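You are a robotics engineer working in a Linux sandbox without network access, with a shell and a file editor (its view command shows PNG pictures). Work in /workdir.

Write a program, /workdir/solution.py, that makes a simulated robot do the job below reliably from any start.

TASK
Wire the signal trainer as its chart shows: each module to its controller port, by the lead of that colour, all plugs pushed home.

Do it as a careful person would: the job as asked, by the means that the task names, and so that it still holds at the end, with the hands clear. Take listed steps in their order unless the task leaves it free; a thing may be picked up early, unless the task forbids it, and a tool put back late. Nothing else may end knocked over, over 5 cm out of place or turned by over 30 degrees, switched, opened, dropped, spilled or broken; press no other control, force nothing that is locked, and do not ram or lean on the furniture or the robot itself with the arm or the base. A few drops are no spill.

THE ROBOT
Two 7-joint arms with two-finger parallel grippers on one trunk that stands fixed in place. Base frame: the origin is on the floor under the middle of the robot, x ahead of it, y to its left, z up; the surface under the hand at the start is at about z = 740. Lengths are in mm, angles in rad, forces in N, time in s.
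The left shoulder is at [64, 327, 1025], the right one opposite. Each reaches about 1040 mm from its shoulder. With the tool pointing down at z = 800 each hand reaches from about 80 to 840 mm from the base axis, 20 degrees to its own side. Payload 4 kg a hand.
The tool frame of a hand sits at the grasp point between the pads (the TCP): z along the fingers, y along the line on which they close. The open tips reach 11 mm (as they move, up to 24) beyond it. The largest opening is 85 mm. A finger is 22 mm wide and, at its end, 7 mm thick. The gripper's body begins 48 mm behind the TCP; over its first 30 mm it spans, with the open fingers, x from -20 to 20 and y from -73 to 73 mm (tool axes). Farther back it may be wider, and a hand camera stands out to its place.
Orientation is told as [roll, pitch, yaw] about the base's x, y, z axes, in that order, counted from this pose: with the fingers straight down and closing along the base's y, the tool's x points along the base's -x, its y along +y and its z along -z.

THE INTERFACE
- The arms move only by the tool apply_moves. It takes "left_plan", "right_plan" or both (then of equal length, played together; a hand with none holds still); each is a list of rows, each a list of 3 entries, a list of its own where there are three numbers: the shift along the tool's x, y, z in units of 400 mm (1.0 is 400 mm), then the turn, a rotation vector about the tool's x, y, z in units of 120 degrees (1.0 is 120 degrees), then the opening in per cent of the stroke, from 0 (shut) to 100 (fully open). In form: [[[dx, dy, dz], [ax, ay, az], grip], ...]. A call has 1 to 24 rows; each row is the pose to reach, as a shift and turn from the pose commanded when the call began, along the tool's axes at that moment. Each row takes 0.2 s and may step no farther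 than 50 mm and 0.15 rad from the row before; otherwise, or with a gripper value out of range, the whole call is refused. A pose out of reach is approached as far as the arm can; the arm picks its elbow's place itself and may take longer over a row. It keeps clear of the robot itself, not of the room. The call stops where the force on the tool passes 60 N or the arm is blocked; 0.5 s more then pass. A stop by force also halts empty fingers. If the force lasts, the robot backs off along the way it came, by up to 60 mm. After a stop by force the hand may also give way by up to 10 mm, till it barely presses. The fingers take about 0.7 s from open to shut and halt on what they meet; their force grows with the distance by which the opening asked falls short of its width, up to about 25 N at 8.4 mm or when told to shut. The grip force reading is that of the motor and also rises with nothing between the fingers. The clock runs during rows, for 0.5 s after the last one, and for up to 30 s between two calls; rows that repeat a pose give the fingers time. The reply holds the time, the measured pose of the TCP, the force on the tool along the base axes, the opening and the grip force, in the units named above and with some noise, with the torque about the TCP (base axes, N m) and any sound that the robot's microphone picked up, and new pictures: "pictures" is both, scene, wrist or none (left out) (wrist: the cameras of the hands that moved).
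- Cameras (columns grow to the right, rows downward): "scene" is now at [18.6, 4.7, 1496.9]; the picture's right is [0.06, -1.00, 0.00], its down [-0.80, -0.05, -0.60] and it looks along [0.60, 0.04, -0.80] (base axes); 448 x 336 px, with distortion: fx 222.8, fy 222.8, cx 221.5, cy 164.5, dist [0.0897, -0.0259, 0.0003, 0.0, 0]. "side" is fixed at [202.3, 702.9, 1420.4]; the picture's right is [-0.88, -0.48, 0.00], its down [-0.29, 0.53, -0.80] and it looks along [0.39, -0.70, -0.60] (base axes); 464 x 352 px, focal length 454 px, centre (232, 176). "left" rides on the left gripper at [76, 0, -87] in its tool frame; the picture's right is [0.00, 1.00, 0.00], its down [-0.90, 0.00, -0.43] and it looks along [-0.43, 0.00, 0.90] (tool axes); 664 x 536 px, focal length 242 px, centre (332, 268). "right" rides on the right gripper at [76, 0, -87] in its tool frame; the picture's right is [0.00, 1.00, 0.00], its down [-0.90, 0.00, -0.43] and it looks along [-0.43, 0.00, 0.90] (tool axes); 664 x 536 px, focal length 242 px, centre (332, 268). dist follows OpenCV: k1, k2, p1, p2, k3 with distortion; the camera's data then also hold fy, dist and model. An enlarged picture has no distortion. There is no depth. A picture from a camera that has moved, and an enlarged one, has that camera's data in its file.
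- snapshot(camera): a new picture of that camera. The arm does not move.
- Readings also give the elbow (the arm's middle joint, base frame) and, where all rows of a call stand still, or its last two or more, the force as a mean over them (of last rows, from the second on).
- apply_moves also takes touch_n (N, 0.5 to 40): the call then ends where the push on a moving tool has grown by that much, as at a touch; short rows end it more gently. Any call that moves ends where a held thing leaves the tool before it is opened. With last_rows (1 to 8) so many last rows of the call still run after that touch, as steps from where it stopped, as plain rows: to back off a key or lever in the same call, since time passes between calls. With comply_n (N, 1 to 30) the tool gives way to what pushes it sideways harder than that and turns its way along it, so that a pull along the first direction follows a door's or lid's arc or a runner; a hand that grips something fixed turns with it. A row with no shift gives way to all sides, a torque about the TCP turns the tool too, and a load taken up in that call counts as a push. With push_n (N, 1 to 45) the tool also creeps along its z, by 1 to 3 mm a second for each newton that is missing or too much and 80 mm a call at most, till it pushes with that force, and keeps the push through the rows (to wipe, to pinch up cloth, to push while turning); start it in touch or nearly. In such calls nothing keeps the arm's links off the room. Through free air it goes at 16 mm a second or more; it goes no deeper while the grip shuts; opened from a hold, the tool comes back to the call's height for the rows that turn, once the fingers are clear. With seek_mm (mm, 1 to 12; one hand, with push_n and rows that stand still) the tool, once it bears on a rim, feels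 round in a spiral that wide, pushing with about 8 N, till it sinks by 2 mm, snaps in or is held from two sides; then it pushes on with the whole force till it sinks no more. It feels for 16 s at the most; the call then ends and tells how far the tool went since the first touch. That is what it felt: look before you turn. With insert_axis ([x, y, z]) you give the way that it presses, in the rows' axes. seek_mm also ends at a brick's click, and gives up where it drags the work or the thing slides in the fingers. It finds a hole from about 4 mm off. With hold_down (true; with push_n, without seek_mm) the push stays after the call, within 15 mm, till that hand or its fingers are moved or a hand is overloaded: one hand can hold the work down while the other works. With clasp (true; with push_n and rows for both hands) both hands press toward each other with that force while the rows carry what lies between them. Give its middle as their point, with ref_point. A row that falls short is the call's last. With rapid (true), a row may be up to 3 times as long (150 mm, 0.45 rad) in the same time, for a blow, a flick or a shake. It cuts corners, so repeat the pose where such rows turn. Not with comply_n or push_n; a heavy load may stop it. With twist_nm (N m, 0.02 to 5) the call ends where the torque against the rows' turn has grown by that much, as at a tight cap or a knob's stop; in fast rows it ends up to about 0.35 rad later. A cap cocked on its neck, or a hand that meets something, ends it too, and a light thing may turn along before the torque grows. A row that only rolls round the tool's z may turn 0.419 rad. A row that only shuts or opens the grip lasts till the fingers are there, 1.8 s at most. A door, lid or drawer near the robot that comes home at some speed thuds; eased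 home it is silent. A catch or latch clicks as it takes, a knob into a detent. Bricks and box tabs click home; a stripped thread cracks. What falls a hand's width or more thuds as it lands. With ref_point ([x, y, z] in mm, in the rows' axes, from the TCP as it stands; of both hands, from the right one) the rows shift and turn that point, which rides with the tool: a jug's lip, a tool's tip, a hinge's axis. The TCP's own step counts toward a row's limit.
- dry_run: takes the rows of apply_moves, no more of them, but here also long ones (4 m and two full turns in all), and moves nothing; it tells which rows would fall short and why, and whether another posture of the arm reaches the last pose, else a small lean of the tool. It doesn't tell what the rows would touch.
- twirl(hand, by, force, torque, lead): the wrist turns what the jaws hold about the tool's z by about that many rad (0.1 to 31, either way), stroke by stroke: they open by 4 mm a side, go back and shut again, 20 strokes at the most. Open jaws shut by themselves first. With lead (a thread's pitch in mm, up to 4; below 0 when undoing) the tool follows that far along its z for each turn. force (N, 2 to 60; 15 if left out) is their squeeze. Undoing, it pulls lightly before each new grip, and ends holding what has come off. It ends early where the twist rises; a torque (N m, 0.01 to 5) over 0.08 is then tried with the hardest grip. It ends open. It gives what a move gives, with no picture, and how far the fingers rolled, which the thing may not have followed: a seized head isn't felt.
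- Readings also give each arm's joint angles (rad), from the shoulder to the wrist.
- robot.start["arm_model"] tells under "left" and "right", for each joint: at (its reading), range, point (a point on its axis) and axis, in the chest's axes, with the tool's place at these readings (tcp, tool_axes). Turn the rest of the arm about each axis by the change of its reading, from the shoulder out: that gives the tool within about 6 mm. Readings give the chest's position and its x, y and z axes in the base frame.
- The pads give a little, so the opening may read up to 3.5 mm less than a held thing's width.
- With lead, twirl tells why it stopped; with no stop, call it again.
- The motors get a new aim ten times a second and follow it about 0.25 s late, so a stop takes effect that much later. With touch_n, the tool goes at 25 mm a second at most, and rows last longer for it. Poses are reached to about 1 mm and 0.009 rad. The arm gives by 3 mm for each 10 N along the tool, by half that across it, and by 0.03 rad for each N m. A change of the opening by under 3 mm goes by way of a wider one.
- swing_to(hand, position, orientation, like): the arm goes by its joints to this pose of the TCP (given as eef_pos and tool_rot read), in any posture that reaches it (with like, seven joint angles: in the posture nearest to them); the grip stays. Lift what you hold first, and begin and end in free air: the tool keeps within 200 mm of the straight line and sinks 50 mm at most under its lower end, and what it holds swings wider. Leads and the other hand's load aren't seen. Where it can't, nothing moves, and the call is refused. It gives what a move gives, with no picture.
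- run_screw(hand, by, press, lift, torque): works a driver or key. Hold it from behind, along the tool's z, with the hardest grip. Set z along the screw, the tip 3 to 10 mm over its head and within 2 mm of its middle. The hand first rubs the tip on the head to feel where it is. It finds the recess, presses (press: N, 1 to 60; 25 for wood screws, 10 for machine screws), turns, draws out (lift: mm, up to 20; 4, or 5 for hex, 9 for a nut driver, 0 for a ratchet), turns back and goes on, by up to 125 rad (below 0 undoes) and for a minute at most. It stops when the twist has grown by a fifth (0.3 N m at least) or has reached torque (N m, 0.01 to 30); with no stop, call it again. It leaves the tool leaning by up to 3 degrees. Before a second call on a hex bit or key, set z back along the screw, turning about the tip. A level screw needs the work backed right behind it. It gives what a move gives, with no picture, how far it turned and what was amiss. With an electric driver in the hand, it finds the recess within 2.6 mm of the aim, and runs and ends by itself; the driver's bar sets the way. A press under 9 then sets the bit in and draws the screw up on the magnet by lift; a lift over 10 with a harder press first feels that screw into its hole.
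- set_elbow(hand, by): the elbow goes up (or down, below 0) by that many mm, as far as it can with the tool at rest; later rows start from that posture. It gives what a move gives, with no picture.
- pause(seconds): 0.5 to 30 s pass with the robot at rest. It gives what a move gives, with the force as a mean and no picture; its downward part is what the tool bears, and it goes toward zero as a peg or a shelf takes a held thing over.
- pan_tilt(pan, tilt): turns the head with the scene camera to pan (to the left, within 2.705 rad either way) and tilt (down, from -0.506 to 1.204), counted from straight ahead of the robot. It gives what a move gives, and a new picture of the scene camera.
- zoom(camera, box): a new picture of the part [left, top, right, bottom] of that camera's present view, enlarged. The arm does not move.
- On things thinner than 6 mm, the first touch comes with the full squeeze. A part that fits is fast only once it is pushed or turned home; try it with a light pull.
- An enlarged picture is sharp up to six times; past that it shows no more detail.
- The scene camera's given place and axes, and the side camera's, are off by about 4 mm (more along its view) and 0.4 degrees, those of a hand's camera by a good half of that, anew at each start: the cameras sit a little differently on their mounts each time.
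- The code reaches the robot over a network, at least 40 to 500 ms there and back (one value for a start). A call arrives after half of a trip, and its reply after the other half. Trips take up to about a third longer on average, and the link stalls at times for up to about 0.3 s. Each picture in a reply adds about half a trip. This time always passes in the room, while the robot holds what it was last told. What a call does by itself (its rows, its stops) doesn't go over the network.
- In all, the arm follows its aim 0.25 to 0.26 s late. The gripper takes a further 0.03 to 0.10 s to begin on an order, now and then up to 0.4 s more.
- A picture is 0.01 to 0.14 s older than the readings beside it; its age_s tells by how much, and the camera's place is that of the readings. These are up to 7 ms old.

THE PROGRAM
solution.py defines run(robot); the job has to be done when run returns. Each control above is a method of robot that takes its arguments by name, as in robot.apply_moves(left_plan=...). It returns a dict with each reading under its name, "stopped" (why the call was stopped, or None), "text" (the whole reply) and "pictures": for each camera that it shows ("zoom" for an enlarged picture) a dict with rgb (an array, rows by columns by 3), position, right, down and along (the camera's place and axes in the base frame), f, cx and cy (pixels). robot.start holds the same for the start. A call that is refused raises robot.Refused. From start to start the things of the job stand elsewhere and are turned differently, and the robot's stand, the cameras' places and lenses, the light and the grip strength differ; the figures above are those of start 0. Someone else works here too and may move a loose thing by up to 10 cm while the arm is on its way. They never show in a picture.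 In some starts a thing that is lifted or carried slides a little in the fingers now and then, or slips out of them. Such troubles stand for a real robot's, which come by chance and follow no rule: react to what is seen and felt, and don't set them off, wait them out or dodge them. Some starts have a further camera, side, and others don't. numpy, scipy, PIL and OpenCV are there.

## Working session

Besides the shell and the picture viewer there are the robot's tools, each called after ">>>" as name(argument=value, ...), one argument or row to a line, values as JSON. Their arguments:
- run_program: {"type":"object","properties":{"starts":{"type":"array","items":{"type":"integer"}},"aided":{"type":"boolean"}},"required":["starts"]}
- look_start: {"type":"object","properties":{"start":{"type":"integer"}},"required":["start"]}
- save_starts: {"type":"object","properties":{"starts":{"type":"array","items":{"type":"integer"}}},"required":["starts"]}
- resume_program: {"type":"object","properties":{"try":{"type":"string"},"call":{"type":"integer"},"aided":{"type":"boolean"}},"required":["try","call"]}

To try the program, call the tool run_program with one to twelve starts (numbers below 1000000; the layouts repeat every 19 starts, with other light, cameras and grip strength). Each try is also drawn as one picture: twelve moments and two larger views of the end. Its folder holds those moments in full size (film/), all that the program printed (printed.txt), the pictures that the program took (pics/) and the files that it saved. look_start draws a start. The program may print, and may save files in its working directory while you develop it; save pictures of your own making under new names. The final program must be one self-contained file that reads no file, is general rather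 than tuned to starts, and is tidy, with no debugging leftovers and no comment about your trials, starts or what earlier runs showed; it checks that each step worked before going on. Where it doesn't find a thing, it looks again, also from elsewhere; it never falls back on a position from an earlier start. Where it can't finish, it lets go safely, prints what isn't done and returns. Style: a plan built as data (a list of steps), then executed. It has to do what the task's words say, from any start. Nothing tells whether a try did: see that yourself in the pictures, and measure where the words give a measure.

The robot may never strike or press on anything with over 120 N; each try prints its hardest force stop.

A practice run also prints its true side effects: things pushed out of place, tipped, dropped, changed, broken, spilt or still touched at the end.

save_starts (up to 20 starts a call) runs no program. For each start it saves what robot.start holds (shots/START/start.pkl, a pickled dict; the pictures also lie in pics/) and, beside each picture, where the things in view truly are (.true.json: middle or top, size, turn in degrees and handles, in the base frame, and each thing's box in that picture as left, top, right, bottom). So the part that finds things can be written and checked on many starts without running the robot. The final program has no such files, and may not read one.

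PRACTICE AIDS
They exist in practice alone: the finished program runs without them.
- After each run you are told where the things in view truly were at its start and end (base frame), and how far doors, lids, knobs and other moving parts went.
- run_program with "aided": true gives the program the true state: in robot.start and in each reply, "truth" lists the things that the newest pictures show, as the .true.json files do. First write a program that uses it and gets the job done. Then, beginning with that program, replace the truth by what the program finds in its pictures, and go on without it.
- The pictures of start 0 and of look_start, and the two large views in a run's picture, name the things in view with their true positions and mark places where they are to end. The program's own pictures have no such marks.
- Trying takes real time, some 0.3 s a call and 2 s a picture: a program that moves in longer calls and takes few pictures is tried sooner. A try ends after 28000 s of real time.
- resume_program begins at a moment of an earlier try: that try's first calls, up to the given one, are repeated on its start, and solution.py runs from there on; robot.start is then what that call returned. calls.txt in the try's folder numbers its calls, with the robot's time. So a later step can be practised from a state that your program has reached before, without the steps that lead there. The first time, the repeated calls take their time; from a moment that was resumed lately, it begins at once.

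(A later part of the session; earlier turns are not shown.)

```bash
cd /workdir; cat src/d_hand.py
```

```text
# ---------------------------------------------------------------- the hands

TOOL_DOWN = np.diag([-1.0, 1.0, -1.0])
STROKE = 85.0
FINGER_REACH, FINGER_HALF, FINGER_THICK = 24.0, 11.0, 7.5   # of nearly shut fingers, from the TCP
# Joints: the posture aimed at (elbow up and out) and the room kept to.  Both arms count them alike.
POSTURE = np.array([0.0, 0.5, -0.7, 1.4, 0.3, 1.2, 2.3])
POSTURE_WEIGHT = np.array([0.1, 0.1, 1.0, 0.1, 0.1, 0.1, 0.1])
JOINT_LOW = np.array([-2.6, 0.05, -1.9, 0.35, -1.6, 0.3, -2.9])
JOINT_HIGH = np.array([2.6, 1.7, 0.2, 2.4, 1.9, 1.95, 2.92])


@dataclass
class Pose:
    position: np.ndarray
    axes: np.ndarray

    def shifted(self, by):
        return Pose(self.position + by, self.axes)

    def place(self, points):
        return self.position + np.asarray(points) @ self.axes.T

    def local(self, points):
        return (np.asarray(points) - self.position) @ self.axes


def tool_axes(yaw, tilt):
    """Fingers down, leaning by tilt toward the yaw's heading; the camera is on the other side."""
    return euler(0, -tilt, yaw) @ TOOL_DOWN


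def hand_sections(opening):
    """Cuts through the wrist, palm, links and fingers: z, and the extent to the front, the back and either side."""
    side = opening / 2
    return np.array([(-300, 46, 46, 46), (-160, 46, 80, 46), (-80, 38, 38, 60), (-55, 20, 20, 70),
                     (-25, 14, 14, side + 32), (0, 11, 11, side + 14), (FINGER_REACH, 11, 11, side + 8)])


def hand_points(opening):
    """Corners of the hand and its camera in the tool frame."""
    points = [[x, y, z] for z, front, back, half in hand_sections(opening) for x in (-front, back) for y in (-half, 0, half)]
    return np.array(points + list(itertools.product((55, 100), (-22, 22), (-65, -110))), float)


def hand_meets(pose, opening, points, margin):
    """Whether the hand, coming down along its fingers, would meet one of the points."""
    x, y, z = pose.local(points).T
    levels, *extents = hand_sections(opening).T
    front, back, half = (np.interp(z, levels, extent) + margin for extent in extents)
    return bool(((-front < x) & (x < back) & (np.abs(y) < half) & (z < FINGER_REACH + margin)).any())


def fingers_free(pose, opening, leads, colour):
    """Whether the fingers get down to the pose and shut on nothing but the lead of that colour."""
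    for other, points in leads.items():
        x, y, z = pose.local(points).T
        met = (np.abs(x) < FINGER_HALF + 2.5) & (np.abs(y) < opening / 2 + FINGER_THICK + 2.5)
        if np.count_nonzero(met & (-35 < z) & (z < FINGER_REACH + 1.5) & ((other != colour) | (np.abs(y) > 7))) > 2:
            return False
    return True


class Hand:
    """One arm with its gripper and camera.  cell keeps the newest readings."""

    def __init__(self, cell, name):
        self.cell, self.robot, self.name, self.side = cell, cell.robot, name, SIDES[name]
        self.grip = 100.0
        self.mount = np.zeros(6)
        start = self.robot.start
        model = start["arm_model"][name]
        chest = Pose(np.array(start["chest position"]), np.array(start["chest axes"]).T)
        self.joints_at = np.array(model["at"])
        self.joint_points = chest.place(model["point"])
        self.joint_axes = np.array([unit(chest.axes @ axis) for axis in model["axis"]])
        self.tool_at = Pose(chest.place(model["tcp"]), self.pose.axes)
        self.parked = False

    def reading(self, what):
        return self.cell.readings[f"{self.name}_{what}"]

    @property
    def pose(self):
        return Pose(np.array(self.reading("eef_pos"), float), euler(*self.reading("tool_rot")) @ TOOL_DOWN)

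    @property
    def force(self):
        return np.array(self.cell.readings.get(f"{self.name}_mean force", self.reading("ft_force")), float)

    def forward(self, joints):
        """The tool's pose at these joint angles, and its Jacobian."""
        moved, points, axes = Pose(np.zeros(3), np.eye(3)), [], []
        turns = turn(self.joint_axes * (joints - self.joints_at)[:, None])
        for point, axis, step in zip(self.joint_points, self.joint_axes, turns):
            points.append(moved.place(point))
            axes.append(moved.axes @ axis)
            moved = Pose(points[-1] - moved.axes @ step @ point, moved.axes @ step)
        tool = Pose(moved.place(self.tool_at.position), moved.axes @ self.tool_at.axes)
        return tool, np.hstack([np.cross(axes, tool.position - np.array(points)), axes]).T

    def posture(self, goal):
        """Joint angles for the pose, well inside their ranges, or None."""
        scale = np.array([1, 1, 1, 300, 300, 300])
        way = goal.position - self.joint_points[1]
        reach = -self.side * bearing(way)
        joints = POSTURE.copy()
        joints[0] = reach - 0.5
        joints[6] = 2.6 - reach - self.side * wrap(bearing(goal.axes[:, 1]) - np.pi / 2)
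        for _ in range(60):
            joints = np.clip(joints, JOINT_LOW, JOINT_HIGH)
            tool, jacobian = self.forward(joints)
            miss = scale * np.concatenate([goal.position - tool.position,
                                           Rotation.from_matrix(goal.axes @ tool.axes.T).as_rotvec()])
            matrix = np.vstack([scale[:, None] * jacobian, np.diag(POSTURE_WEIGHT), 4 * np.eye(7)])
            wanted = np.concatenate([miss, POSTURE_WEIGHT * (POSTURE - joints), np.zeros(7)])
            step = lsq_linear(matrix, wanted, (np.maximum(JOINT_LOW - joints, -0.3), np.minimum(JOINT_HIGH - joints, 0.3)),
                              method="bvls").x
            if np.linalg.norm(miss) < 0.5 or np.abs(step).max() < 2e-3:
                break
            joints = joints + step
        return joints if np.linalg.norm(miss) < 2 else None

    def reaches(self, *goals):
        return all(self.posture(goal) is not None for goal in goals)

    def nearest(self, goal):
        """The pose itself or, if that is out of reach, one nearer to where the arm is at ease."""
        way = np.array([440.0, self.side * 40.0, goal.position[2]]) - goal.position
        for shift in np.arange(0, np.linalg.norm(way), 30.0):
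            for lean in (0.0, 0.2, -0.2):
                pose = Pose(goal.position + shift * unit(way), turn(-lean * goal.axes[:, 1]) @ goal.axes)
                if self.reaches(pose):
                    return pose
        return goal.shifted(way)

    def swing(self, goal, splits=2):
        """Goes through free air by the joints, into the planned posture, in parts where it would come near the trainer."""
        joints = self.posture(goal)
        if joints is None:
            raise Trouble(f"the {self.name} hand can't reach {goal.position.round()}")
        trainer, here = self.cell.trainer, self.pose
        if trainer and splits:
            gaps = [trainer.clearance(self.forward(between)[0].place(hand_points(STROKE)))
                    for between in np.linspace(self.reading("joint angles"), joints, 11)]
            if min(gaps) < min(35, 0.7 * gaps[0], 0.7 * gaps[-1]):
                half = turn(Rotation.from_matrix(goal.axes @ here.axes.T).as_rotvec() / 2) @ here.axes
                DEBUG("split swing", np.round(gaps))
                self.swing(self.nearest(Pose((here.position + goal.position) / 2 + 30 * UP, half)), splits - 1)
                return self.swing(goal, splits - 1)
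        self.parked = False
        orientation = Rotation.from_matrix(goal.axes @ TOOL_DOWN).as_euler("xyz")
        try:
            reply = self.cell.call("swing_to", hand=self.name, position=goal.position.tolist(),
                                   orientation=orientation.tolist(), like=joints.tolist())
        except Trouble as refusal:
            DEBUG("swing", refusal)
            return self.reach(goal, within=30)
        if reply["stopped"]:
            raise Trouble(reply["stopped"])

    def rows(self, goals, step, turn_step):
        """Rows for straight lines through the goals."""
        start = here = self.pose
        rows = []
        for goal in goals:
            shift, spin = goal.position - here.position, Rotation.from_matrix(goal.axes @ here.axes.T).as_rotvec()
            count = max(1, int(np.ceil(max(np.linalg.norm(shift) / step, np.linalg.norm(spin) / turn_step))))
            for part in np.arange(1, count + 1) / count:
                turned = Rotation.from_matrix(start.axes.T @ turn(spin * part) @ here.axes).as_rotvec()
                rows.append([(start.local(here.position + shift * part) / 400).tolist(),
                             (turned / np.radians(120)).tolist(), self.grip])
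            here = goal
        return rows

    def go(self, goal, step=40.0, rest=0, **options):
        """Goes straight to the goal in rows of that length.  Gives the reason for a stop, or None."""
        self.parked = False
        for _ in range(12):
            rows = self.rows([goal], step, min(0.14, 0.02 + step / 200))
            rows += rows[-1:] * rest
            stopped = self.cell.call("apply_moves", **{f"{self.name}_plan": rows[:24]}, **options)["stopped"]
            if stopped or len(rows) <= 24:
                return stopped
        return "the hand does not get there"

    def reach(self, goal, step=40.0, within=6.0, **options):
        """As go, where a stop or a shortfall is a trouble."""
        stopped = self.go(goal, step, **options)
        if stopped or np.linalg.norm(self.pose.position - goal.position) > within:
            raise Trouble(stopped or f"the {self.name} hand fell short")

    def settle(self, goal, within=0.5):
        """Takes up what a longer move has left."""
        for _ in range(4):
            if np.linalg.norm(self.pose.position - goal.position) < within:
                break
            self.reach(goal, 4.0, rest=1)

    def stand(self, rows=2, **options):
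        return self.cell.call("apply_moves", **{f"{self.name}_plan": [[[0, 0, 0], [0, 0, 0], self.grip]] * rows}, **options)

    def open(self, width):
        """Sets the opening in mm; 0 grips."""
        self.grip = float(np.clip(100 * width / STROKE, 0, 100))
        self.stand()
        return self.reading("width")

    def park(self):
        if not self.parked:
            self.swing(Pose(np.array([350.0, self.side * 520.0, 1050.0]), tool_axes(self.side * 0.8, 0)))
            self.parked = True

    def look(self, point=None, half_width=None):
        """A picture, or an enlarged one of so many mm either side of the point."""
        if point is None:
            return View(self.robot.snapshot(camera=self.name)["pictures"][self.name], self.mount)
        tool, eye = self.pose, self.eye
        eye.position, eye.axes = tool.place(self.eye_in_tool.position), self.eye_in_tool.axes @ tool.axes.T
        return View(enlarge(self.robot, self.name, eye, point, half_width), self.mount)

    def learn_camera(self, sightings):
        """Notes the camera's place in the tool frame from pairs of a tool pose and a view."""
        self.eye = sightings[0][1]
        self.eye_in_tool = Pose(np.mean([tool.local(view.position) for tool, view in sightings], axis=0),
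                                np.mean([view.axes @ tool.axes for tool, view in sightings], axis=0))
        DEBUG("eye", self.name, self.eye_in_tool.position, np.std([tool.local(view.position) for tool, view in sightings], axis=0), self.eye_in_tool.axes[2])


def enlarge(robot, camera, view, point, half_width):
    """An enlarged picture of so many mm either side of a point in that camera's view."""
    size = np.array(view.rgb.shape[1::-1])
    half = np.minimum(size * half_width * view.f / view.depth(point) / size[0], size / 2)
    middle = np.clip(view.project(point), half, size - half)
    box = np.concatenate([middle - half, middle + half]).round().astype(int).tolist()
    return robot.zoom(camera=camera, box=box)["pictures"]["zoom"]
```

```bash
cd /workdir; cat src/e_cell.py
```

```text
# ---------------------------------------------------------------- the work

@dataclass(frozen=True)
class Target:
    """A socket for a plug of that colour, and the one for the lead's other plug."""
    colour: str
    socket: str
    mate: str


@dataclass
class Grasp:
    """A way to take hold: the hand, the tool's pose, the opening and the width of what is gripped."""
    hand: Hand
    pose: Pose
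    opening: float
    width: float


def in_tool(plug, tool):
    return Plug(plug.colour, tool.local(plug.middle), tool.axes.T @ plug.axes)


def in_room(held, tool):
    return Plug(held.colour, tool.place(held.middle), tool.axes @ held.axes)


def squared(held):
    """A plug in the tool frame, as the fingers turn and centre it when they shut."""
    pin = unit(held.axes[:, 0] * [1, 0, 1])
    return Plug(held.colour, held.middle * [1, 0, 1], np.array([pin, [0, 1, 0], np.cross(pin, [0, 1, 0])]).T)


class Cell:
    """The robot at the trainer, and what it knows."""

    def __init__(self, robot):
        self.robot = robot
        self.readings = robot.start
        self.sounds = []
        self.hands = [Hand(self, name) for name in SIDES]
        self.trainer = self.chart = self.head = None
        self.head_mount = np.zeros(6)
        self.seated = {}        # the colour of the plug in each socket
        self.checked = set()    # sockets whose plug was seen to be home since a lead was last moved
        self.misses = []        # where the fingers failed to get hold since then
        self.unseen = False     # whether the last close looks found no plug

    def call(self, control, **arguments):
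        """Runs a control that moves, and keeps its readings and sounds."""
        try:
            self.readings = getattr(self.robot, control)(**arguments)
        except self.robot.Refused as refusal:
            raise Trouble(f"refused: {refusal}") from None
        self.sounds += [line for line in self.readings["text"].splitlines() if line.startswith("heard")]
        DEBUG3(self, control, arguments)
        return self.readings

    def heard(self, sound):
        return any(sound in line for line in self.sounds)

    def park(self, but=None):
        for hand in self.hands:
            if hand is not but:
                hand.park()

    # ------------------------------------------------------------ looking

    def head_view(self, point, half_width):
        return View(enlarge(self.robot, "scene", self.head, point, half_width), self.head_mount)

    def find_trainer_and_chart(self):
        """Looks with the head, in several directions if need be."""
        self.park()
        for pan, tilt, far, width in ((0, 0.9, 570, 330), (0.25, 0.95, 480, 280), (-0.25, 0.85, 700, 280)):
            self.head = View(self.call("pan_tilt", pan=pan, tilt=tilt)["pictures"]["scene"])
            tiles = [self.head_view([far, left, TABLE_Z + SOCKET_HEIGHT], width) for left in (-300, 50, 400)]
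            trainer = find_trainer(tiles)
            if trainer is None:
                continue
            trainer.labels = read_labels(trainer, [self.head_view(trainer.at(0, left), 230) for left in (-140, 140)])
            chart = read_chart(self.head_view(trainer.at(-170, 0, 270), width))
            if trainer.labels and chart:
                self.trainer, self.chart = trainer, chart
                return
        raise Trouble("the trainer and its chart were not made out")

    def measure_trainer(self):
        """Looks at the sockets with both hands from several sides, to place them and the cameras exactly."""
        views, tools = {name: [] for name in SIDES}, {}
        for distance in (230, 280):
            for hand in self.hands:
                self.park(but=hand)
                for left, yaw, tilt in ((120, 0.0, 0.6), (60, 0.7, 0.45), (0, 0.0, 0.3), (60, -0.45, 0.55), (-60, 0.0, 0.7)):
                    axes = tool_axes(self.trainer.yaw + hand.side * yaw, tilt)
                    offset = axes @ (np.array([76, 0, -87]) + distance * unit([-0.25, 0, 0.97]))
                    goal = Pose(self.trainer.at(0, hand.side * left) - offset, axes)
                    if self.trainer.clearance(goal.place(hand_points(STROKE))) > 25 and hand.posture(goal) is not None:
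                        hand.swing(goal)
                        self.call("pause", seconds=0.5)
                        views[hand.name].append(hand.look())
                        tools[views[hand.name][-1]] = hand.pose
            fit = calibrate(self.trainer, views)
            if fit:
                rough, (self.trainer, mounts) = self.trainer, fit
                self.head_mount[:3] = self.head.axes @ (self.trainer.middle - rough.middle)
                for hand in self.hands:
                    hand.mount = mounts[hand.name]
                    hand.learn_camera([(tools[view], view) for view in views[hand.name]])
                return
        raise Trouble("the hand cameras did not find the sockets")

    def survey(self, by_hand=False):
        """Looks which sockets have their plugs, and at the table before the trainer."""
        trainer = self.trainer
        self.park()
        views = [self.head_view(trainer.at(160, left, 0), 290) for left in (-220, 220)]
        for module, colour, port in self.chart:
            for label in (module, port):
                body = grid(trainer.at(14, trainer.offset(label)), trainer.inward, trainer.left, 8, 4, 1.0)
                share = max(view.sample(view.mask(colour), body).mean() for view in views)
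                if 0.1 < share < 0.9: DEBUG("share", label, share)
                if share > 0.75:
                    self.seated[label] = colour
                elif share < 0.25:
                    self.seated.pop(label, None)
        if by_hand:
            views = []
            for hand in self.hands:
                hand.swing(hand.nearest(Pose(trainer.at(150, hand.side * 190, 260), tool_axes(trainer.yaw, -0.1))))
                hand.open(STROKE)
                views.append(hand.look())
                hand.park()
        survey = Survey(views, trainer, self.seated)
        DEBUG("survey", {c: [(*self.trainer.local(p.middle)[:2].round().astype(int).tolist(), round(np.degrees(p.yaw))) for p in v] for c, v in survey.loose.items() if v}, "seated", len(self.seated))
        return survey

    def look_closely(self, hands, point, yaw):
        """Three enlarged pictures of the point from above, from different sides, by one of the hands."""
        for turned, height, hand, tilt in itertools.product((yaw, 0.0, 0.7, -0.7), (125, 165, 210), hands, (0.2, 0.0)):
            axes = tool_axes(turned, tilt)
            goals = [Pose(point + height * UP + forward * heading(turned) + left * axes[:, 1], axes)
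                     for forward, left in ((-25, 42), (-25, -42), (35, 0))]
            if (all(self.trainer.clearance(goal.place(hand_points(STROKE))) > 15 for goal in goals)
                    and hand.reaches(goals[0].shifted(30 * UP), *goals)):
                break
        else:
            raise Trouble("no hand can look at the plug")
        self.park(but=hand)
        hand.grip = 100.0
        hand.swing(goals[0].shifted(30 * UP))
        views = []
        for goal in goals:
            hand.reach(goal, within=25, rest=1)
            views.append(hand.look(point, 85))
        return views

    # ------------------------------------------------------------ choosing

    def hands_for(self, plug, label):
        """Both hands, first the one on whose side the plug and the socket are."""
        leftness = plug.middle[1] + self.trainer.socket(label)[1] + 200 * wrap(plug.yaw)
        return sorted(self.hands, key=lambda hand: -hand.side * leftness)

    def tool_over(self, point, yaw, tilt, lowest=1.0):
        """The tool with the point between its fingertips, which stay so far over the table."""
        axes = tool_axes(yaw, tilt)
        pose = Pose(point - 15.0 * axes[:, 2], axes)
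        tips = pose.place([[x, 0, FINGER_REACH] for x in (-FINGER_HALF, FINGER_HALF)])[:, 2].min()
        return pose.shifted(axes[:, 2] * max(0.0, self.trainer.table + lowest - tips) / axes[2, 2])

    def lowered(self, tool):
        """The tool with its fingertips just over the table."""
        height = self.trainer.table + FINGER_REACH + 4 + FINGER_HALF * abs(tool.axes[2, 0])
        return tool.shifted((height - tool.position[2]) * UP)

    def socket_pose(self, held, label):
        """Where the tool is when the pin of a plug held like that (tool frame) is level at the socket's mouth."""
        pin = held.axes[:, 0]
        axes = tool_axes(self.trainer.yaw, np.arctan2(pin[2], -pin[0]))
        return Pose(self.trainer.socket(label) - axes @ held.at(PIN_TIP), axes)

    def has_room(self, pose, opening, but=None):
        """Whether the hand keeps clear of the trainer, of the plugs in it and of places where it has failed."""
        plugs = [self.trainer.at(before, self.trainer.offset(label))
                 for label in self.seated if label != but for before in (7, 20, 33)]
        return (self.trainer.clearance(pose.place(hand_points(opening))) > 2
                and not hand_meets(pose, opening, np.reshape(plugs, (-1, 3)), BODY_RADIUS + 1)
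                and all(np.linalg.norm(pose.position - miss) > 7 for miss in self.misses))

    def can_plug_in(self, hand, held, label):
        mouth, inward = self.socket_pose(held, label), self.trainer.inward
        home = mouth.shifted(PIN_LENGTH * inward)
        return (self.trainer.clearance(home.place(hand_points(26))) > 0.5
                and hand.reaches(home.shifted(10 * UP + 3 * inward), mouth.shifted(50 * (UP - inward))))

    def plugging_grasp(self, plug, label, leads):
        """A free grasp on the plug with which one hand can go on to plug it in, or None."""
        if abs(plug.pitch) > 0.6 or crossed(plug, leads, 0):
            return None
        able = {}
        for lowest, opening, along, tilt in itertools.product((1.0, 5.5), (24.0, 18.0), (-4, -1, -9), (0.2, 0.1, 0.35, 0.03)):
            pose = self.tool_over(plug.at(along), plug.yaw, tilt + plug.pitch, lowest)
            if (pose.local(plug.at(along))[2] < FINGER_REACH + 0.7 and fingers_free(pose, opening, leads, plug.colour)
                    and self.has_room(pose, opening, but=label)):
                for hand in self.hands_for(plug, label):
                    if (hand, along, tilt) not in able:
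                        able[hand, along, tilt] = (able.get((hand, -4, tilt), True) and hand.reaches(pose, pose.shifted(30 * UP))
                                                   and self.can_plug_in(hand, in_tool(plug, pose), label))
                    if able[hand, along, tilt]:
                        if leads: DEBUG("grasp", hand.name, lowest, opening, along, tilt)
                        return Grasp(hand, pose, opening, 2 * BODY_RADIUS)
        return None

    def moving_grasps(self, guess, plug, leads, hands):
        """Free grasps on the plug or on the cable behind it, good enough to move it.  A plug under another lead
        is best drawn out by its cable."""
        holds, cable = [], leads[guess.colour]
        last = boot = plug.at(BOOT_END) if plug else guess.middle
        away = np.linalg.norm((cable - boot)[:, :2], axis=1)
        for distance in range(4, 125, 8):
            ring = cable[np.abs(away - distance) < 2]
            if len(ring):
                last = ring[np.linalg.norm(ring - last, axis=1).argmin()]
                bit = cable[np.linalg.norm(cable - last, axis=1) < 9]
                if len(bit) > 5:
                    along = np.linalg.svd((bit - bit.mean(0))[:, :2], full_matrices=False)[2][0]
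                    holds.append((bit.mean(0), bearing(along * np.sign(along @ (boot - last)[:2])), 2 * CABLE_RADIUS))
        if plug:
            on_plug = [(plug.at(along), plug.yaw, 2 * BODY_RADIUS) for along in (-4, 6, -13, 14)]
            holds = holds + on_plug[:1] if crossed(plug, leads, BOOT_END) else on_plug + holds
        for point, yaw, width in holds:
            for flip, hand in itertools.product((0, np.pi), hands):
                for lowest, play, tilt in itertools.product((0.7, 5.5), (12.0, 7.0), (0.0, 0.2, -0.2)):
                    pose = self.tool_over(point, yaw + flip, tilt, lowest)
                    if (pose.local(point)[2] < FINGER_REACH - 0.5 and fingers_free(pose, width + play, leads, guess.colour)
                            and self.has_room(pose, width + play) and hand.reaches(pose, pose.shifted(30 * UP))):
                        yield Grasp(hand, pose, width + play, width)
                        break

    def resting_pose(self, hand, plug, tool, target, survey):
        """Where to take the tool to lay the plug on a clear spot from which it can be plugged in, or None."""
        trainer, spots = self.trainer, []
        socket, mate = trainer.offset(target.socket), trainer.offset(target.mate)
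        for before, left, yaw in itertools.product(range(90, 250, 25), range(-325, 330, 25), (0, 0.5, -0.5, 1.0, -1.0)):
            spot = Plug(plug.colour, trainer.at(before, left, BODY_RADIUS), euler(0, 0, trainer.yaw + yaw))
            shift = np.linalg.norm(spot.middle - plug.middle)
            cost = 0.08 * shift + 8 * abs(yaw) - 2 * min(survey.room(spot), 45)
            if target.mate in self.seated:
                aside = left - mate
                span = np.hypot(aside, before - 50)
                natural = np.sign(aside) * span / 190
                cost += 12 * abs(yaw - natural) + 25 * (aside * (socket - mate) < 0) + 100 * (abs(aside) < 60)
                if span > 240:
                    continue
            if shift > 35:
                spots.append((cost, spot))
        for _, spot in sorted(spots, key=lambda s: s[0])[:600:2]:
            spin = euler(0, 0, spot.yaw - plug.yaw)
            pose = self.lowered(Pose(spot.middle + spin @ (tool.position - plug.middle), spin @ tool.axes))
            yaws = [wrap(bearing(p.axes[:, 1]) - np.pi / 2 - hand.side * 1.1) for p in (tool, pose)]
            if (abs(yaws[1] - yaws[0]) < 3.0 and self.has_room(pose, 30) and hand.reaches(pose)
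                    and self.plugging_grasp(spot, target.socket, {})):
                DEBUG("rest", trainer.local(spot.middle), np.degrees(spot.yaw), survey.room(spot))
                return pose
        return None

    def must_draw_clear(self, plug, target, survey):
        """Whether just carrying the lead's first plug to its socket would tangle, twist or drag the lead."""
        trainer = self.trainer
        if target.mate in self.seated:
            return False
        other = max(survey.loose[plug.colour] + [plug], key=lambda p: np.linalg.norm(p.middle - plug.middle))
        side = np.sign(trainer.offset(target.socket) - trainer.offset(target.mate)) * trainer.left
        socket = trainer.socket(target.socket)
        return (bool(survey.touching(plug.colour) & survey.seated_colours)
                or np.linalg.norm(socket - other.middle) > LEAD_SPAN
< truncated lines 278-283 >
... socket = trainer.offset(target.socket)
        side = np.sign(trainer.offset(target.mate) - socket)
        for before, aside in itertools.product((115, 140, 165, 190), (-190, -160, -130, 90, 130, 160, 190, 220)):
            left = socket + side * aside
            spot = Plug(target.colour, trainer.at(before, left, BODY_RADIUS), euler(0, 0, trainer.yaw + np.sign(left - socket)))
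            cost = 0.1 * np.hypot(before - 160, abs(aside) - 160) + 25 * (aside < 0) + 10 * (aside == 90) + 10 * (before < 140)
            if abs(left) < 320:
                spots.append((cost + max(0, 55 - survey.room(spot)), spot))
        poses = [(cost, Pose(spot.middle + 42 * trainer.inward + 380 * UP, tool_axes(trainer.yaw, tilt)))
                 for cost, spot in sorted(spots, key=lambda s: s[0]) for tilt in (0.2, 0.4, 0.0)]
        return next((choice for choice in poses if hand.reaches(choice[1])), (100.0, poses[0][1]))

    def effort(self, guess, target, survey):
        """How much trouble it will be, by the rough look of it, to put that plug into that socket."""
        grasp = self.plugging_grasp(guess, target.socket, {})
        effort = 0.03 * np.linalg.norm(guess.middle - self.trainer.socket(target.socket)) + 30 * (survey.room(guess) < 6)
        if grasp is None:
            return effort + 200
        if self.must_draw_clear(guess, target, survey):
            effort += 10 + self.landing(grasp.hand, target, survey)[0]
        return effort

    # ------------------------------------------------------------ handling

    def take(self, grasp):
        """Goes down to the grasp, feeling its way, and grips.  Gives the tool's pose as the fingers shut."""
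        hand, pose, back = grasp.hand, grasp.pose, -grasp.pose.axes[:, 2]
        self.misses.append(pose.position)
        self.park(but=hand)
        hover = hand.nearest(pose.shifted(125 * UP))
        if np.linalg.norm(hand.pose.position - hover.position) > 150 or np.trace(hand.pose.axes.T @ hover.axes) < 2.7:
            hand.swing(hover)
        hand.grip = 100 * grasp.opening / STROKE
        hand.reach(hover, within=25)
        hand.reach(pose.shifted(65 * back), 30, within=25)
        hand.reach(pose.shifted(18 * back), 12, rest=1)
        hand.settle(pose.shifted(18 * back))
        if hand.go(pose, 2.0, touch_n=4):
            DEBUG("touched", hand.pose.position - pose.position)
            if (hand.pose.position - pose.position) @ back > 4.5:
                raise Trouble("something lies under the fingers")
            hand.go(hand.pose.shifted(0.7 * back), 2.0)
        tool = hand.pose
        width = hand.open(0)
        DEBUG("gripped", width, hand.pose.position - pose.position, hand.force)
        if not grasp.width / 2 - 0.5 < width < grasp.width + 5:
            raise Trouble(f"the fingers closed to {width} mm")
        self.misses.clear()
        return tool

    def carry(self, hand, goal):
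        """Carries what the hand holds to the pose, or as near as it reaches, and stops where the lead is caught."""
        self.checked.clear()
        if np.linalg.norm(hand.force) > SNAG:
            raise Trouble("the lead is caught")
        hand.reach(hand.nearest(goal), 15, within=80, touch_n=SNAG)
        if hand.reading("width") < 1.0:
            raise Trouble("the lead has slipped out of the fingers")

    def lift(self, hand):
        hand.go(hand.pose.shifted(6 * UP), 3.0)
        self.carry(hand, self.lowered(hand.pose).shifted(75 * UP))

    def lay_down(self, hand, pose):
        """Lays what the hand holds down at the pose or, failing that, right under the hand."""
        try:
            if pose is not None:
                self.lift(hand)
                self.carry(hand, pose.shifted(75 * UP))
        finally:
            hand.go(self.lowered(hand.pose), 3.0, touch_n=3)

    def let_go(self, hand):
        """Opens and goes up, away from the trainer.  Gives way to a cable that hangs on the hand."""
        if hand.parked:
            return
        hand.open(max(hand.reading("width") + 11 * (hand.grip == 0), 18))
        hand.go(hand.pose.shifted(-6 * hand.pose.axes[:, 2]), 3.0)
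        hand.go(hand.pose.shifted(-30 * hand.pose.axes[:, 2]), 10, touch_n=SNAG)
        for _ in range(5):
            before, left, height = self.trainer.local(hand.pose.position)
            clear = Pose(self.trainer.at(max(before, 60), left, max(height, 190)), hand.pose.axes)
            if not hand.go(hand.nearest(clear), 15, touch_n=SNAG):
                break
            DEBUG("hooked", hand.force)
            hand.go(hand.pose.shifted(30 * unit(hand.force - UP)), 5, touch_n=SNAG)

    def draw_clear(self, hand, target, survey):
        """Lifts the whole lead off the table, out of the others, and lays its far end down near the socket."""
        trainer, over = self.trainer, self.landing(hand, target, survey)[1]
        DEBUG("landing", trainer.local(over.position) + [42, 0, 0])
        left = np.clip(trainer.local(hand.pose.position)[1], -240, 240)
        for goal in (Pose(trainer.at(100, left, 430), over.axes), over.shifted(40 * UP), over.shifted(-70 * UP),
                     over.shifted(-220 * UP - 80 * trainer.inward)):
            self.carry(hand, goal)

    def aim(self, hand, held, label):
        """Looks at the plug in the fingers, which may have slid, and at the socket before it.  Gives the tool's
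        pose with the pin at the socket's mouth."""
        trainer, tool, socket = self.trainer, hand.pose, self.trainer.socket(label)
        guess = in_room(held, tool)
        view = hand.look(guess.at(8), 38)
        view.least_chroma = 0.05
        guesses = [guess.moved(np.array([slide, 0, 0, roll, 0, 0])) for slide in (0, -6, 6) for roll in (0, 0.5, -0.5)]
        plug, share = best_fit([view], guesses, [3.0, 1.0, 1.0, 0.1, 0.03, 0.01], shaded=(-12, 15))
        ring = find_ring(view, trainer, socket, 5, extent=5)
        plug = plug.moved(np.array([0, 0, 0, 0, HELD_PITCH, 0]))
        seen = in_tool(plug, tool)
        DEBUG("held", held.middle, seen.middle, "tip shift", seen.at(PIN_TIP) - held.at(PIN_TIP), round(share, 2), "ring", None if ring is None else ring - socket)
        TRUTH(self, plug, guess)
        strip = grid(guess.at(10), guess.axes[:, 0], guess.axes[:, 1], 20, 6, 0.5)
        if sum(view.sample(view.mask(colour), strip).mean() for colour in COLOURS if colour != held.colour) > 0.08:
            raise Trouble("another lead is caught on the plug")
        if share < 0.6 or not self.can_plug_in(hand, seen, label):
            raise Trouble("the plug sits badly in the fingers")
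        axes = self.socket_pose(seen, label).axes if abs(plug.pitch) > 0.12 else tool.axes
        if ring is None:
            seen.middle[1] -= seen.at(PIN_TIP)[1]
        else:
            socket = ring
        return Pose(socket - axes @ seen.at(PIN_TIP), axes)

    def ease(self, hand):
        """Gives way till the tool barely presses."""
        for _ in range(5):
            if np.linalg.norm(hand.force) > 4.5:
                hand.go(hand.pose.shifted(hand.force / 6), 1.0, rest=2)

    def push_home(self, hand, mouth, regrips=2):
        """Pushes the plug in till it has snapped and bears, and eases off again.  Feels for the hole if the pin
        misses it.  A plug that jams half way in is let go, so that the socket lines it up, and gripped anew."""
        inward = self.trainer.inward
        self.sounds.clear()
        sought = False
        for _ in range(24):
            depth, push = (hand.pose.position - mouth.position) @ inward, -hand.force @ inward
            DEBUG("pushed", hand.pose.position - mouth.position, hand.force, self.sounds)
            if push > 9 and depth < 5 and not sought:
                hand.stand(3, push_n=15, seek_mm=6, insert_axis=(hand.pose.axes.T @ inward).tolist())
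                DEBUG("sought", hand.pose.position - mouth.position, hand.force, self.sounds)
                sought = True
            elif push < (12.5 if self.heard("snap") else 19):
                more = 5.5 - min(depth, 0) if depth < 1 else np.clip(PIN_LENGTH - depth + (15 - push) / 4, 1.3, 6)
                if depth > PIN_LENGTH + 12 or hand.go(hand.pose.shifted(more * inward + (hand.force + push * inward) / 8), 1.0, rest=2):
                    break
            elif regrips and depth > 5 and not self.heard("snap"):
                self.ease(hand)
                hand.open(2 * BODY_RADIUS + 7)
                hand.open(0)
                regrips -= 1
                DEBUG("regripped", hand.reading("width"))
            else:
                break
        self.ease(hand)
        DEBUG("eased", hand.pose.position - mouth.position, hand.force, self.sounds)

    def put_in(self, grasp, plug, target, survey):
        """Takes the plug and plugs it in.  Where that fails, the plug is laid down again."""
        hand, inward, held = grasp.hand, self.trainer.inward, None
        draw_clear = self.must_draw_clear(plug, target, survey)
        try:
            held = squared(in_tool(plug, self.take(grasp)))
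            mouth = self.socket_pose(held, target.socket)
            self.lift(hand)
            if draw_clear:
                self.draw_clear(hand, target, survey)
            self.carry(hand, mouth.shifted(50 * (UP - inward)))
            hand.reach(mouth.shifted(-10 * inward), 5, rest=1, touch_n=SNAG)
            mouth = self.aim(hand, held, target.socket)
            hand.settle(mouth.shifted(-3 * inward), 0.4)
            DEBUG("aim", hand.pose.position - mouth.position)
            self.push_home(hand, mouth)
            if not self.heard("snap") or self.heard("pop"):
                raise Trouble("the plug did not snap in")
            self.seated[target.socket] = target.colour
        except Trouble as trouble:
            DEBUG("failed", trouble, hand.reading("width"))
            if held and hand.reading("width") > 3:
                self.give_up(hand, held, target, survey)
            raise
        finally:
            self.let_go(hand)

    def give_up(self, hand, held, target, survey):
        """Draws the plug back from the trainer and lays it down."""
        before = self.trainer.local(hand.pose.position)[0]
        if before < 70:
            hand.go(hand.pose.shifted((before - 70) * self.trainer.inward), 2.0)
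        self.lay_down(hand, self.resting_pose(hand, in_room(held, hand.pose), hand.pose, target, survey))

    def set_aside(self, guess, plug, leads, target, survey):
        """Moves a plug that can't be plugged in from where it lies to a clear spot.  Tells whether it did."""
        for grasp in itertools.islice(self.moving_grasps(guess, plug, leads, self.hands_for(guess, target.socket)), 8):
            pose = self.resting_pose(grasp.hand, plug or guess, grasp.pose, target, survey)
            if pose is not None:
                DEBUG("set aside", grasp.hand.name, grasp.width, grasp.opening, grasp.pose.position - guess.middle)
                try:
                    self.take(grasp)
                    self.lay_down(grasp.hand, pose)
                finally:
                    self.let_go(grasp.hand)
                return True
        return False

    # ------------------------------------------------------------ the steps

    def connect(self, colour, sockets):
        """One go at a lead: plugs in one of its plugs, or else moves one to where that can be done."""
        survey = self.survey()
        if not survey.loose[colour]:
            survey = self.survey(by_hand=True)
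        targets = [Target(colour, a, b) for a, b in (sockets, sockets[::-1]) if a not in self.seated]
        guesses = survey.loose[colour] or survey.far_end(colour, self.trainer.socket(targets[0].mate))
        options = sorted(itertools.product(range(len(guesses)), targets),
                         key=lambda option: self.effort(guesses[option[0]], option[1], survey))
        sights = {}
        for i, target in options:
            guess = guesses[i]
            if i not in sights:
                rough = self.plugging_grasp(guess, target.socket, {})
                hands = [rough.hand] if rough else []
                views = self.look_closely(hands + self.hands_for(guess, target.socket), guess.middle, guess.yaw)
                plug = measure_plug(views, guess, self.trainer.table)
                if plug: TRUTH(self, plug)
                sights[i] = (plug, trace_leads(views, guess.middle, self.trainer.table, plug))
                SAVE(views, guess, *sights[i], self.trainer)
            plug, leads = sights[i]
            grasp = plug and self.plugging_grasp(plug, target.socket, leads)
            if grasp:
                DEBUG("target", target, self.trainer.local(plug.middle))
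                return self.put_in(grasp, plug, target, survey)
        if not any(plug for plug, _ in sights.values()) and not self.unseen:
            self.unseen = True
            raise Trouble("no plug of it is where it was seen")
        self.unseen = False
        if any(self.set_aside(guesses[i], *sights[i], target, survey) for i, target in options):
            return
        for i, target in dict(options[::-1]).items():
            (plug, near), behind = sights[i], (sights[i][0] or guesses[i]).at(-90)
            views = self.look_closely(self.hands_for(guesses[i], target.socket), behind, guesses[i].yaw)
            far = trace_leads(views, behind, self.trainer.table, plug)
            if self.set_aside(guesses[i], plug, {name: np.vstack([near[name], far[name]]) for name in far}, target, survey):
                return
        raise Stuck("no plug of it can be taken hold of")

    def check(self, colour, sockets):
        """Looks closely whether a plug is still home, and pushes it home again if it is not."""
        trainer, (label,) = self.trainer, sockets
        home = Plug(colour, trainer.at(BODY_HALF, trainer.offset(label)), euler(0, 0, trainer.yaw))
        views = self.look_closely(self.hands_for(home, label), home.middle, trainer.yaw)
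        guesses = [home.moved(np.array([-out, 0, 0, roll, 0, 0])) for out in (0, 7) for roll in (0, 0.8)]
        plug, share = best_fit(views, guesses, [5, 1.5, 1.5, 0.5, 0.04, 0.04])
        DEBUG("check", label, plug.middle - home.middle, round(share, 2))
        TRUTH(self, plug)
        if share < 0.6 or np.linalg.norm(np.cross(plug.middle - home.middle, trainer.inward)) > 6:
            self.survey()
            raise Trouble("the plug is not to be seen in its socket")
        if (home.middle - plug.middle) @ trainer.inward < 2.0:
            self.checked.add(label)
            return
        grasp = self.plugging_grasp(plug, label, trace_leads(views, home.middle, trainer.table, plug))
        if grasp is None:
            raise Trouble("the plug stands out and can't be taken hold of")
        try:
            held = squared(in_tool(plug, self.take(grasp)))
            self.push_home(grasp.hand, self.socket_pose(held, label), regrips=0)
        finally:
            self.let_go(grasp.hand)
```

```bash
cd /workdir; grep -n "118\|stopped" runs/011_start1/log.txt | head; n=$(grep -n "664.0" runs/011_start1/log.txt | head -1 | cut -d: -f1); sed -n "$((n-25)),$((n+14))p" runs/011_start1/log.txt | cut -c1-260; cat dev/debug.py; ls runs/011_start1/pics | sed -n 1,5p; ls runs/011_start1/film
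```

```text
18:  # ===== connect the green lead at BUTTON and IN B 118.6
92:    ### 473.7 apply_moves ["stopped in row 10 (right hand): the force on the tool changed by as much as was asked; the commanded pose now lies on the row's line, as far along as "]
109:  # split swing [ 69.  31.  48.  22.  13.  33.  96. 118. 164. 190. 221.]
141:    ### 664.0 apply_moves ['stopped in row 2 (right hand): the force on the tool passed its limit at 118 N (the readings are from after the stop); the commanded pose is now the m']
227:    ### 1187.0 apply_moves ["stopped in row 9 (left hand): the force on the tool changed by as much as was asked; the commanded pose now lies on the row's line, as far along as th"]
  # target Target(colour='red', socket='OUT B', mate='LAMP') [ 48.3  -32.63   6.39]
  # gripped 13.3 [-0.04  1.48 -0.22] [-0.09 -0.32  0.5 ]
  # fit [460.66 -15.82 784.04] [-0.8 -3.3 -0.2] 1.0
  # ring score 0.95201075
  # held [-4.58 -0.   21.22] [-4.07 -0.84 21.58] tip shift [ 0.41 -0.89 -0.13] 1.0 ring [0.   0.06 0.58]
  # truth err [ 0.66 -0.83 -0.92] [ 1.09  0.01 -0.5 ] yaw -0.3 tilt 91 1.3
  # aim [-3.31  0.08  0.18]
  # pushed [-3.31  0.08  0.18] [ 0.3 -0.5  0. ] []
  # pushed [ 5.19  0.18 -0.42] [-2.77 -0.06 -1.85] []
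  # pushed [ 9.59  0.28 -0.32] [-5.38  0.35 -1.3 ] []
    ### 595.2 apply_moves ['heard: snap']
  # pushed [14.19  0.18 -0.22] [-8.44  0.09  0.17] ['heard: snap']
  # pushed [15.49  0.18 -0.12] [-8.2   0.37 -0.59] ['heard: snap']
  # pushed [15.49  0.18 -0.12] [-9.4   0.87  1.08] ['heard: snap']
  # pushed [15.49  0.18 -0.12] [-10.79   1.12  -0.57] ['heard: snap']
  # pushed [15.59  0.18 -0.02] [-14.42   1.91   2.55] ['heard: snap']
  # eased [15.39  0.18 -0.32] [-2.93 -1.05 -0.73] ['heard: snap']
  # ===== connect the red lead at LAMP and OUT B 621.2
  # split swing [ 68.  32.  36.  50.  63.  71.  85. 100. 110. 120. 130.]
  # survey {'red': [(47, -126, 18)], 'blue': [(136, 205, -24), (99, 286, -24)]} seated 5
  # fit [449.13 -58.33 746.85] [17.9  1.1 17.7] 1.0
  # truth err [-0.96 -1.72 -1.19] None yaw -0.3 tilt 90 -1.1
  # saved 6 {'red': 4778, 'yellow': 0, 'green': 0, 'blue': 0}
  # grasp right 1.0 24.0 -4 0.2
  # target Target(colour='red', socket='LAMP', mate='OUT B') [  50.38 -127.53    7.55]
    ### 664.0 apply_moves ['stopped in row 2 (right hand): the force on the tool passed its limit at 118 N (the readings are from after the stop); the commanded pose is now the m']
  # gripped 0.1 [ 2.17 -7.01  3.32] [-1.65 -3.32  8.3 ]
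  # failed the fingers closed to 0.1 mm 0.1
  # TROUBLE the fingers closed to 0.1 mm 
  # ===== connect the red lead at LAMP and OUT B 679.7
  # survey {'red': [(36, -106, 30)], 'blue': [(136, 205, -24), (98, 285, -24)]} seated 5
  # fit [474.66 -31.75 747.06] [18.2  0.9 31.7] 0.97
  # truth err [-1.63 -1.7  -0.97] None yaw -0.3 tilt 90 -0.9
  # saved 7 {'red': 5625, 'yellow': 0, 'green': 0, 'blue': 0}
  # rest [  90.   -150.      6.35] -0.07045966538186778 189.42280749687984
  # set aside right 3.6 15.6 [-17.81 -11.91  18.35]
  # gripped 0.1 [-0.06  0.06 -0.09] [0.09 0.04 0.05]
  # TROUBLE the fingers closed to 0.1 mm 
  # ===== connect the red lead at LAMP and OUT B 741.6
  # survey {'red': [(35, -106, 30)], 'blue': [(136, 205, -24), (98, 285, -24)]} seated 5
np.set_printoptions(suppress=True, precision=2, linewidth=200)
_LOG = []
def _log(*a):
    with open("log.txt", "a") as f:
        print(*a, file=f)
def DEBUG(*a): _log("  #", *a)
def DEBUG2(*a): pass
def DEBUG3(cell, control, arguments):
    r = cell.readings
    extra = [l[:150] for l in r["text"].splitlines() if not l.startswith(("stops so far", "left_", "right_", "chest", "head pan", "time", "right j", "left j"))]
    if extra: _log("    ###", r["time_s"], control, extra)
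def TRUTH(cell, plug, guess=None):
    if "truth" not in cell.robot.start: return
    t = cell.robot.snapshot(camera="scene")["truth"]
    t = [x for x in (t["things"] if isinstance(t, dict) else t) if x["name"] == plug.colour + " plug"]
    if t:
        x = min(t, key=lambda x: np.linalg.norm(x["centre"] - plug.middle))
        _log("  # truth err", plug.at(2) - x["centre"], None if guess is None else guess.at(2) - x["centre"], "yaw", round(np.degrees(plug.yaw) - x.get("yaw", 0) - 90, 1), "tilt", x.get("tilt"), round(np.degrees(plug.pitch), 1))


def PIC(cell):
    if "truth" in cell.robot.start:
        r = cell.robot.snapshot(camera="side" if "side" in cell.robot.start["pictures"] else "scene")
        t = r["truth"]
        _log("  # PIC", cell.readings["time_s"], [(h.name, cell.trainer.local(h.pose.position).round()) for h in cell.hands if not h.parked],
             [(x["name"][:-5], cell.trainer.local(x["centre"]).round().tolist(), x.get("yaw"), x.get("tilt")) for x in (t["things"] if isinstance(t, dict) else t) if x["name"].endswith(" plug") and cell.trainer.local(x["centre"])[2] > 60])
def SAVE(views, guess, plug, leads, trainer):
    import pickle
    _LOG.append(1)
    pickle.dump(([dict(rgb=v.rgb, f=v.f, cx=v.middle[0] + .5, cy=v.middle[1] + .5, position=v.position, right=v.axes[0], down=v.axes[1], along=v.axes[2]) for v in views],
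                 vars(guess), plug and vars(plug), leads, vars(trainer)), open(f"close{len(_LOG):02d}.pkl", "wb"))
    _log("  # saved", len(_LOG), {c: len(p) for c, p in leads.items()})


000_left.json
000_left.png
000_right.json
000_right.png
000_scene.json
00_0s.png
01_314s.png
02_892s.png
03_1564s.png
04_1786s.png
05_2299s.png
06_2707s.png
07_3090s.png
08_3405s.png
09_3715s.png
10_4004s.png
11_4270s.png
```

```bash
cd /workdir; cat src/a_head.py src/f_plan.py; sed -n 274,286p src/e_cell.py; grep -n "class Trainer" -A62 src/b_view.py
```

```text
"""Wire the signal trainer as its chart shows.

The head camera finds the sockets and reads their labels and the chart.  From that a plan is built, one step
for each plug, and executed.  Every step looks at the leads anew, measures its plug with a hand camera, grips
it, checks it in the fingers, pushes it home and tries it with a light pull.  Lengths are in mm, angles in rad.
"""
import itertools
from dataclasses import dataclass

import cv2
import numpy as np
from scipy import ndimage
from scipy.optimize import least_squares, linear_sum_assignment, lsq_linear
from scipy.spatial.transform import Rotation

UP = np.array([0.0, 0.0, 1.0])
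SIDES = {"left": 1, "right": -1}
MODULES = ("BUTTON", "SENSOR", "LAMP", "VALVE")
PORTS = ("IN A", "IN B", "OUT A", "OUT B")
# Hue range in degrees and least saturation of each lead.
COLOURS = {"red": (-14, 11, 0.42), "yellow": (44, 72, 0.45), "green": (105, 162, 0.34), "blue": (212, 236, 0.46)}

TABLE_Z = 740.0         # roughly; the sockets' measured height refines it
TABLE_DEPTH = 330.0     # before the trainer
SOCKET_HEIGHT = 45.0    # over the table
RING_RADIUS, HOLE_RADIUS = 7.5, 2.8
# A plug along its axis, from the middle of its square body toward the pin.
BODY_HALF, BODY_RADIUS, BODY_ROUNDING = 14.0, 6.35, 1.9
PIN_TIP, PIN_LENGTH, BOOT_END = 28.0, 14.0, -24.5
BOOT_RADII, CABLE_RADIUS = (4.65, 2.55), 1.8
LEAD_SPAN = 290.0       # how far one plug may be taken from the other without dragging it
HELD_PITCH = 0.035      # by so much the outline of a plug between the pads seems to point up
SNAG = 5.0              # N: a pull that ends a move, well below what draws a plug out

ROUNDS, GOES = 4, {"connect": 7, "check": 2}    # how often the plan, and a step in one round, is gone at


class Trouble(Exception):
    """A step did not work out."""


class Stuck(Trouble):
    """A step can't work out as things lie now."""


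def unit(v):
    return np.asarray(v, float) / np.linalg.norm(v)


def wrap(angle):
    return (angle + np.pi) % (2 * np.pi) - np.pi


def heading(yaw):
    return np.array([np.cos(yaw), np.sin(yaw), 0.0])


def bearing(v):
    return float(np.arctan2(v[1], v[0]))


def turn(rotvec):
    return Rotation.from_rotvec(rotvec).as_matrix()


def euler(roll, pitch, yaw):
    return Rotation.from_euler("xyz", [roll, pitch, yaw]).as_matrix()




# ---------------------------------------------------------------- the plan

@dataclass(frozen=True)
class Step:
    """action is "connect" (the lead of that colour into both sockets) or "check" (its plug is home in one)."""
    action: str
    colour: str
    sockets: tuple

    def __str__(self):
        return f"{self.action} the {self.colour} lead at {' and '.join(self.sockets)}"

    def done(self, cell):
        return all(label in cell.seated and (self.action == "connect" or label in cell.checked) for label in self.sockets)

    def ready(self, cell):
        return self.action == "connect" or all(label in cell.seated for label in self.sockets)


def build_plan(chart, trainer, survey):
    """Connects the leads, first those that lie on top and near their sockets; then checks each plug."""
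    def distance(step):
        lies = np.mean([trainer.local(plug.middle)[1] for plug in survey.loose[step.colour]] or [0])
        return abs(np.mean([trainer.offset(label) for label in step.sockets]) - lies)

    waiting = sorted((Step("connect", colour, (module, port)) for module, colour, port in chart), key=distance)
    connects = []
    while waiting:
        on_top = [step for step in waiting if not survey.lying_on(step.colour) & {other.colour for other in waiting}]
        connects.append((on_top or waiting)[0])
        waiting.remove(connects[-1])
    checks = [Step("check", step.colour, (label,)) for step in connects for label in step.sockets]
    DEBUG("plan", [(s.colour, round(distance(s)), survey.lying_on(s.colour)) for s in connects])
    return connects + sorted(checks, key=lambda step: trainer.offset(step.sockets[0]))


def execute(cell, plan):
    """Goes through the plan in rounds.  A step that does not work out in one round is taken up in the next."""
    for _ in range(ROUNDS):
        for step in plan:
            for _ in range(GOES[step.action]):
                if step.done(cell) or not step.ready(cell):
                    break
                DEBUG("=====", step, cell.readings["time_s"])
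                try:
                    getattr(cell, step.action)(step.colour, step.sockets)
                except (Trouble, cell.robot.Refused, ValueError, IndexError, cv2.error) as trouble:
                    DEBUG("TROUBLE", trouble, __import__("traceback").format_exc() if not isinstance(trouble, Trouble) else "")
                    print(f"trouble, {step}: {str(trouble).split(';')[0]}")
                    if isinstance(trouble, Stuck):
                        break
        cell.survey()
        if all(step.done(cell) for step in plan):
            break


def run(robot):
    cell, plan = Cell(robot), None
    try:
        cell.find_trainer_and_chart()
        cell.measure_trainer()
        plan = build_plan(cell.chart, cell.trainer, cell.survey())
        execute(cell, plan)
    except (Trouble, robot.Refused) as trouble:
        print(f"stopped: {trouble}")
    undone = ["the wiring"] if plan is None else [str(step) for step in plan if not step.done(cell)]
    print("not done: " + "; ".join(undone) if undone else "all leads are connected and all plugs are home")
        side = np.sign(trainer.offset(target.socket) - trainer.offset(target.mate)) * trainer.left
        socket = trainer.socket(target.socket)
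        return (bool(survey.touching(plug.colour) & survey.seated_colours)
                or np.linalg.norm(socket - other.middle) > LEAD_SPAN
                or min((plug.middle - other.middle) @ side, (socket - other.middle) @ side) < 35)

    def landing(self, hand, target, survey):
        """Where the tool lets the dangling plug down: over a clear spot, best between the two sockets.  With its cost."""
        trainer, spots = self.trainer, []
        socket = trainer.offset(target.socket)
        side = np.sign(trainer.offset(target.mate) - socket)
        for before, aside in itertools.product((115, 140, 165, 190), (-190, -160, -130, 90, 130, 160, 190, 220)):
            left = socket + side * aside
142:class Trainer:
143-    """The row of sockets: its middle, the way in which plugs go in, and each socket's offset to the left."""
144-    middle: np.ndarray
145-    yaw: float
146-    offsets: np.ndarray
147-    labels: list = None
148-
149-    @property
150-    def inward(self):
151-        return heading(self.yaw)
152-
153-    @property
154-    def left(self):
155-        return heading(self.yaw + np.pi / 2)
156-
157-    @property
158-    def table(self):
159-        return self.middle[2] - SOCKET_HEIGHT
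160-
161-    def at(self, before, left, height=SOCKET_HEIGHT):
162-        """The point so far before the front, left of the middle and over the table."""
163-        return self.middle - before * self.inward + left * self.left + (height - SOCKET_HEIGHT) * UP
164-
165-    def local(self, points):
166-        """The reverse of at."""
167-        return (np.asarray(points) - self.middle) @ np.array([-self.inward, self.left, UP]).T + SOCKET_HEIGHT * UP
168-
169-    def offset(self, label):
170-        return self.offsets[self.labels.index(label)]
171-
172-    def socket(self, label):
173-        return self.at(0, self.offset(label))
174-
175-    def clearance(self, points):
176-        """The least distance of the points from the boxes, the parts on top of them and the chart."""
177-        local = self.local(points)
178-        local[:, 1] = np.abs(local[:, 1])
179-        width = np.abs(self.offsets).max()
180-        blocks = ((0, width + 45, 88), (-24, width + 35, 158), (-115, 240, 430))
181-        return min(np.max([local[:, 0] - front, local[:, 1] - half, local[:, 2] - top], axis=0).min()
182-                   for front, half, top in blocks)
183-
184-
185-def find_trainer(views):
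186-    """Finds the row of socket rings in pictures from the head, or gives None."""
187-    points = grid([600, 0, TABLE_Z + SOCKET_HEIGHT], [0, -1, 0], [-1, 0, 0], 700, 330, 1.0)
188-    score = np.max([ring_match(view.sample(view.grey(), points), 1.0, 0.75) * view.shows(points, 6)
189-                    for view in views], axis=0)
190-    peaks = (score > 0.6) & (score == ndimage.maximum_filter(score, 25))
191-    rings, scores = points[peaks], score[peaks]
192-    wanted, best = len(MODULES + PORTS), (0, None)
193-    for a, b in itertools.combinations(rings, 2):
194-        near = np.flatnonzero((np.abs(np.cross(rings - a, unit(b - a))[:, 2]) < 2.5)
195-                              & (np.linalg.norm(rings - a, axis=1) < 700))
196-        near = near[np.argsort(-scores[near])[:wanted]]
197-        if len(near) == wanted and scores[near].sum() > best[0]:
198-            best = (scores[near].sum(), rings[near])
199-    DEBUG("rings", len(rings), round(best[0] / wanted, 2))
200-    if best[0] < 0.72 * wanted:
201-        return None
202-    middle = best[1].mean(0)
203-    left = np.linalg.svd(best[1] - middle)[2][0]
204-    left *= np.sign(left[1])
```

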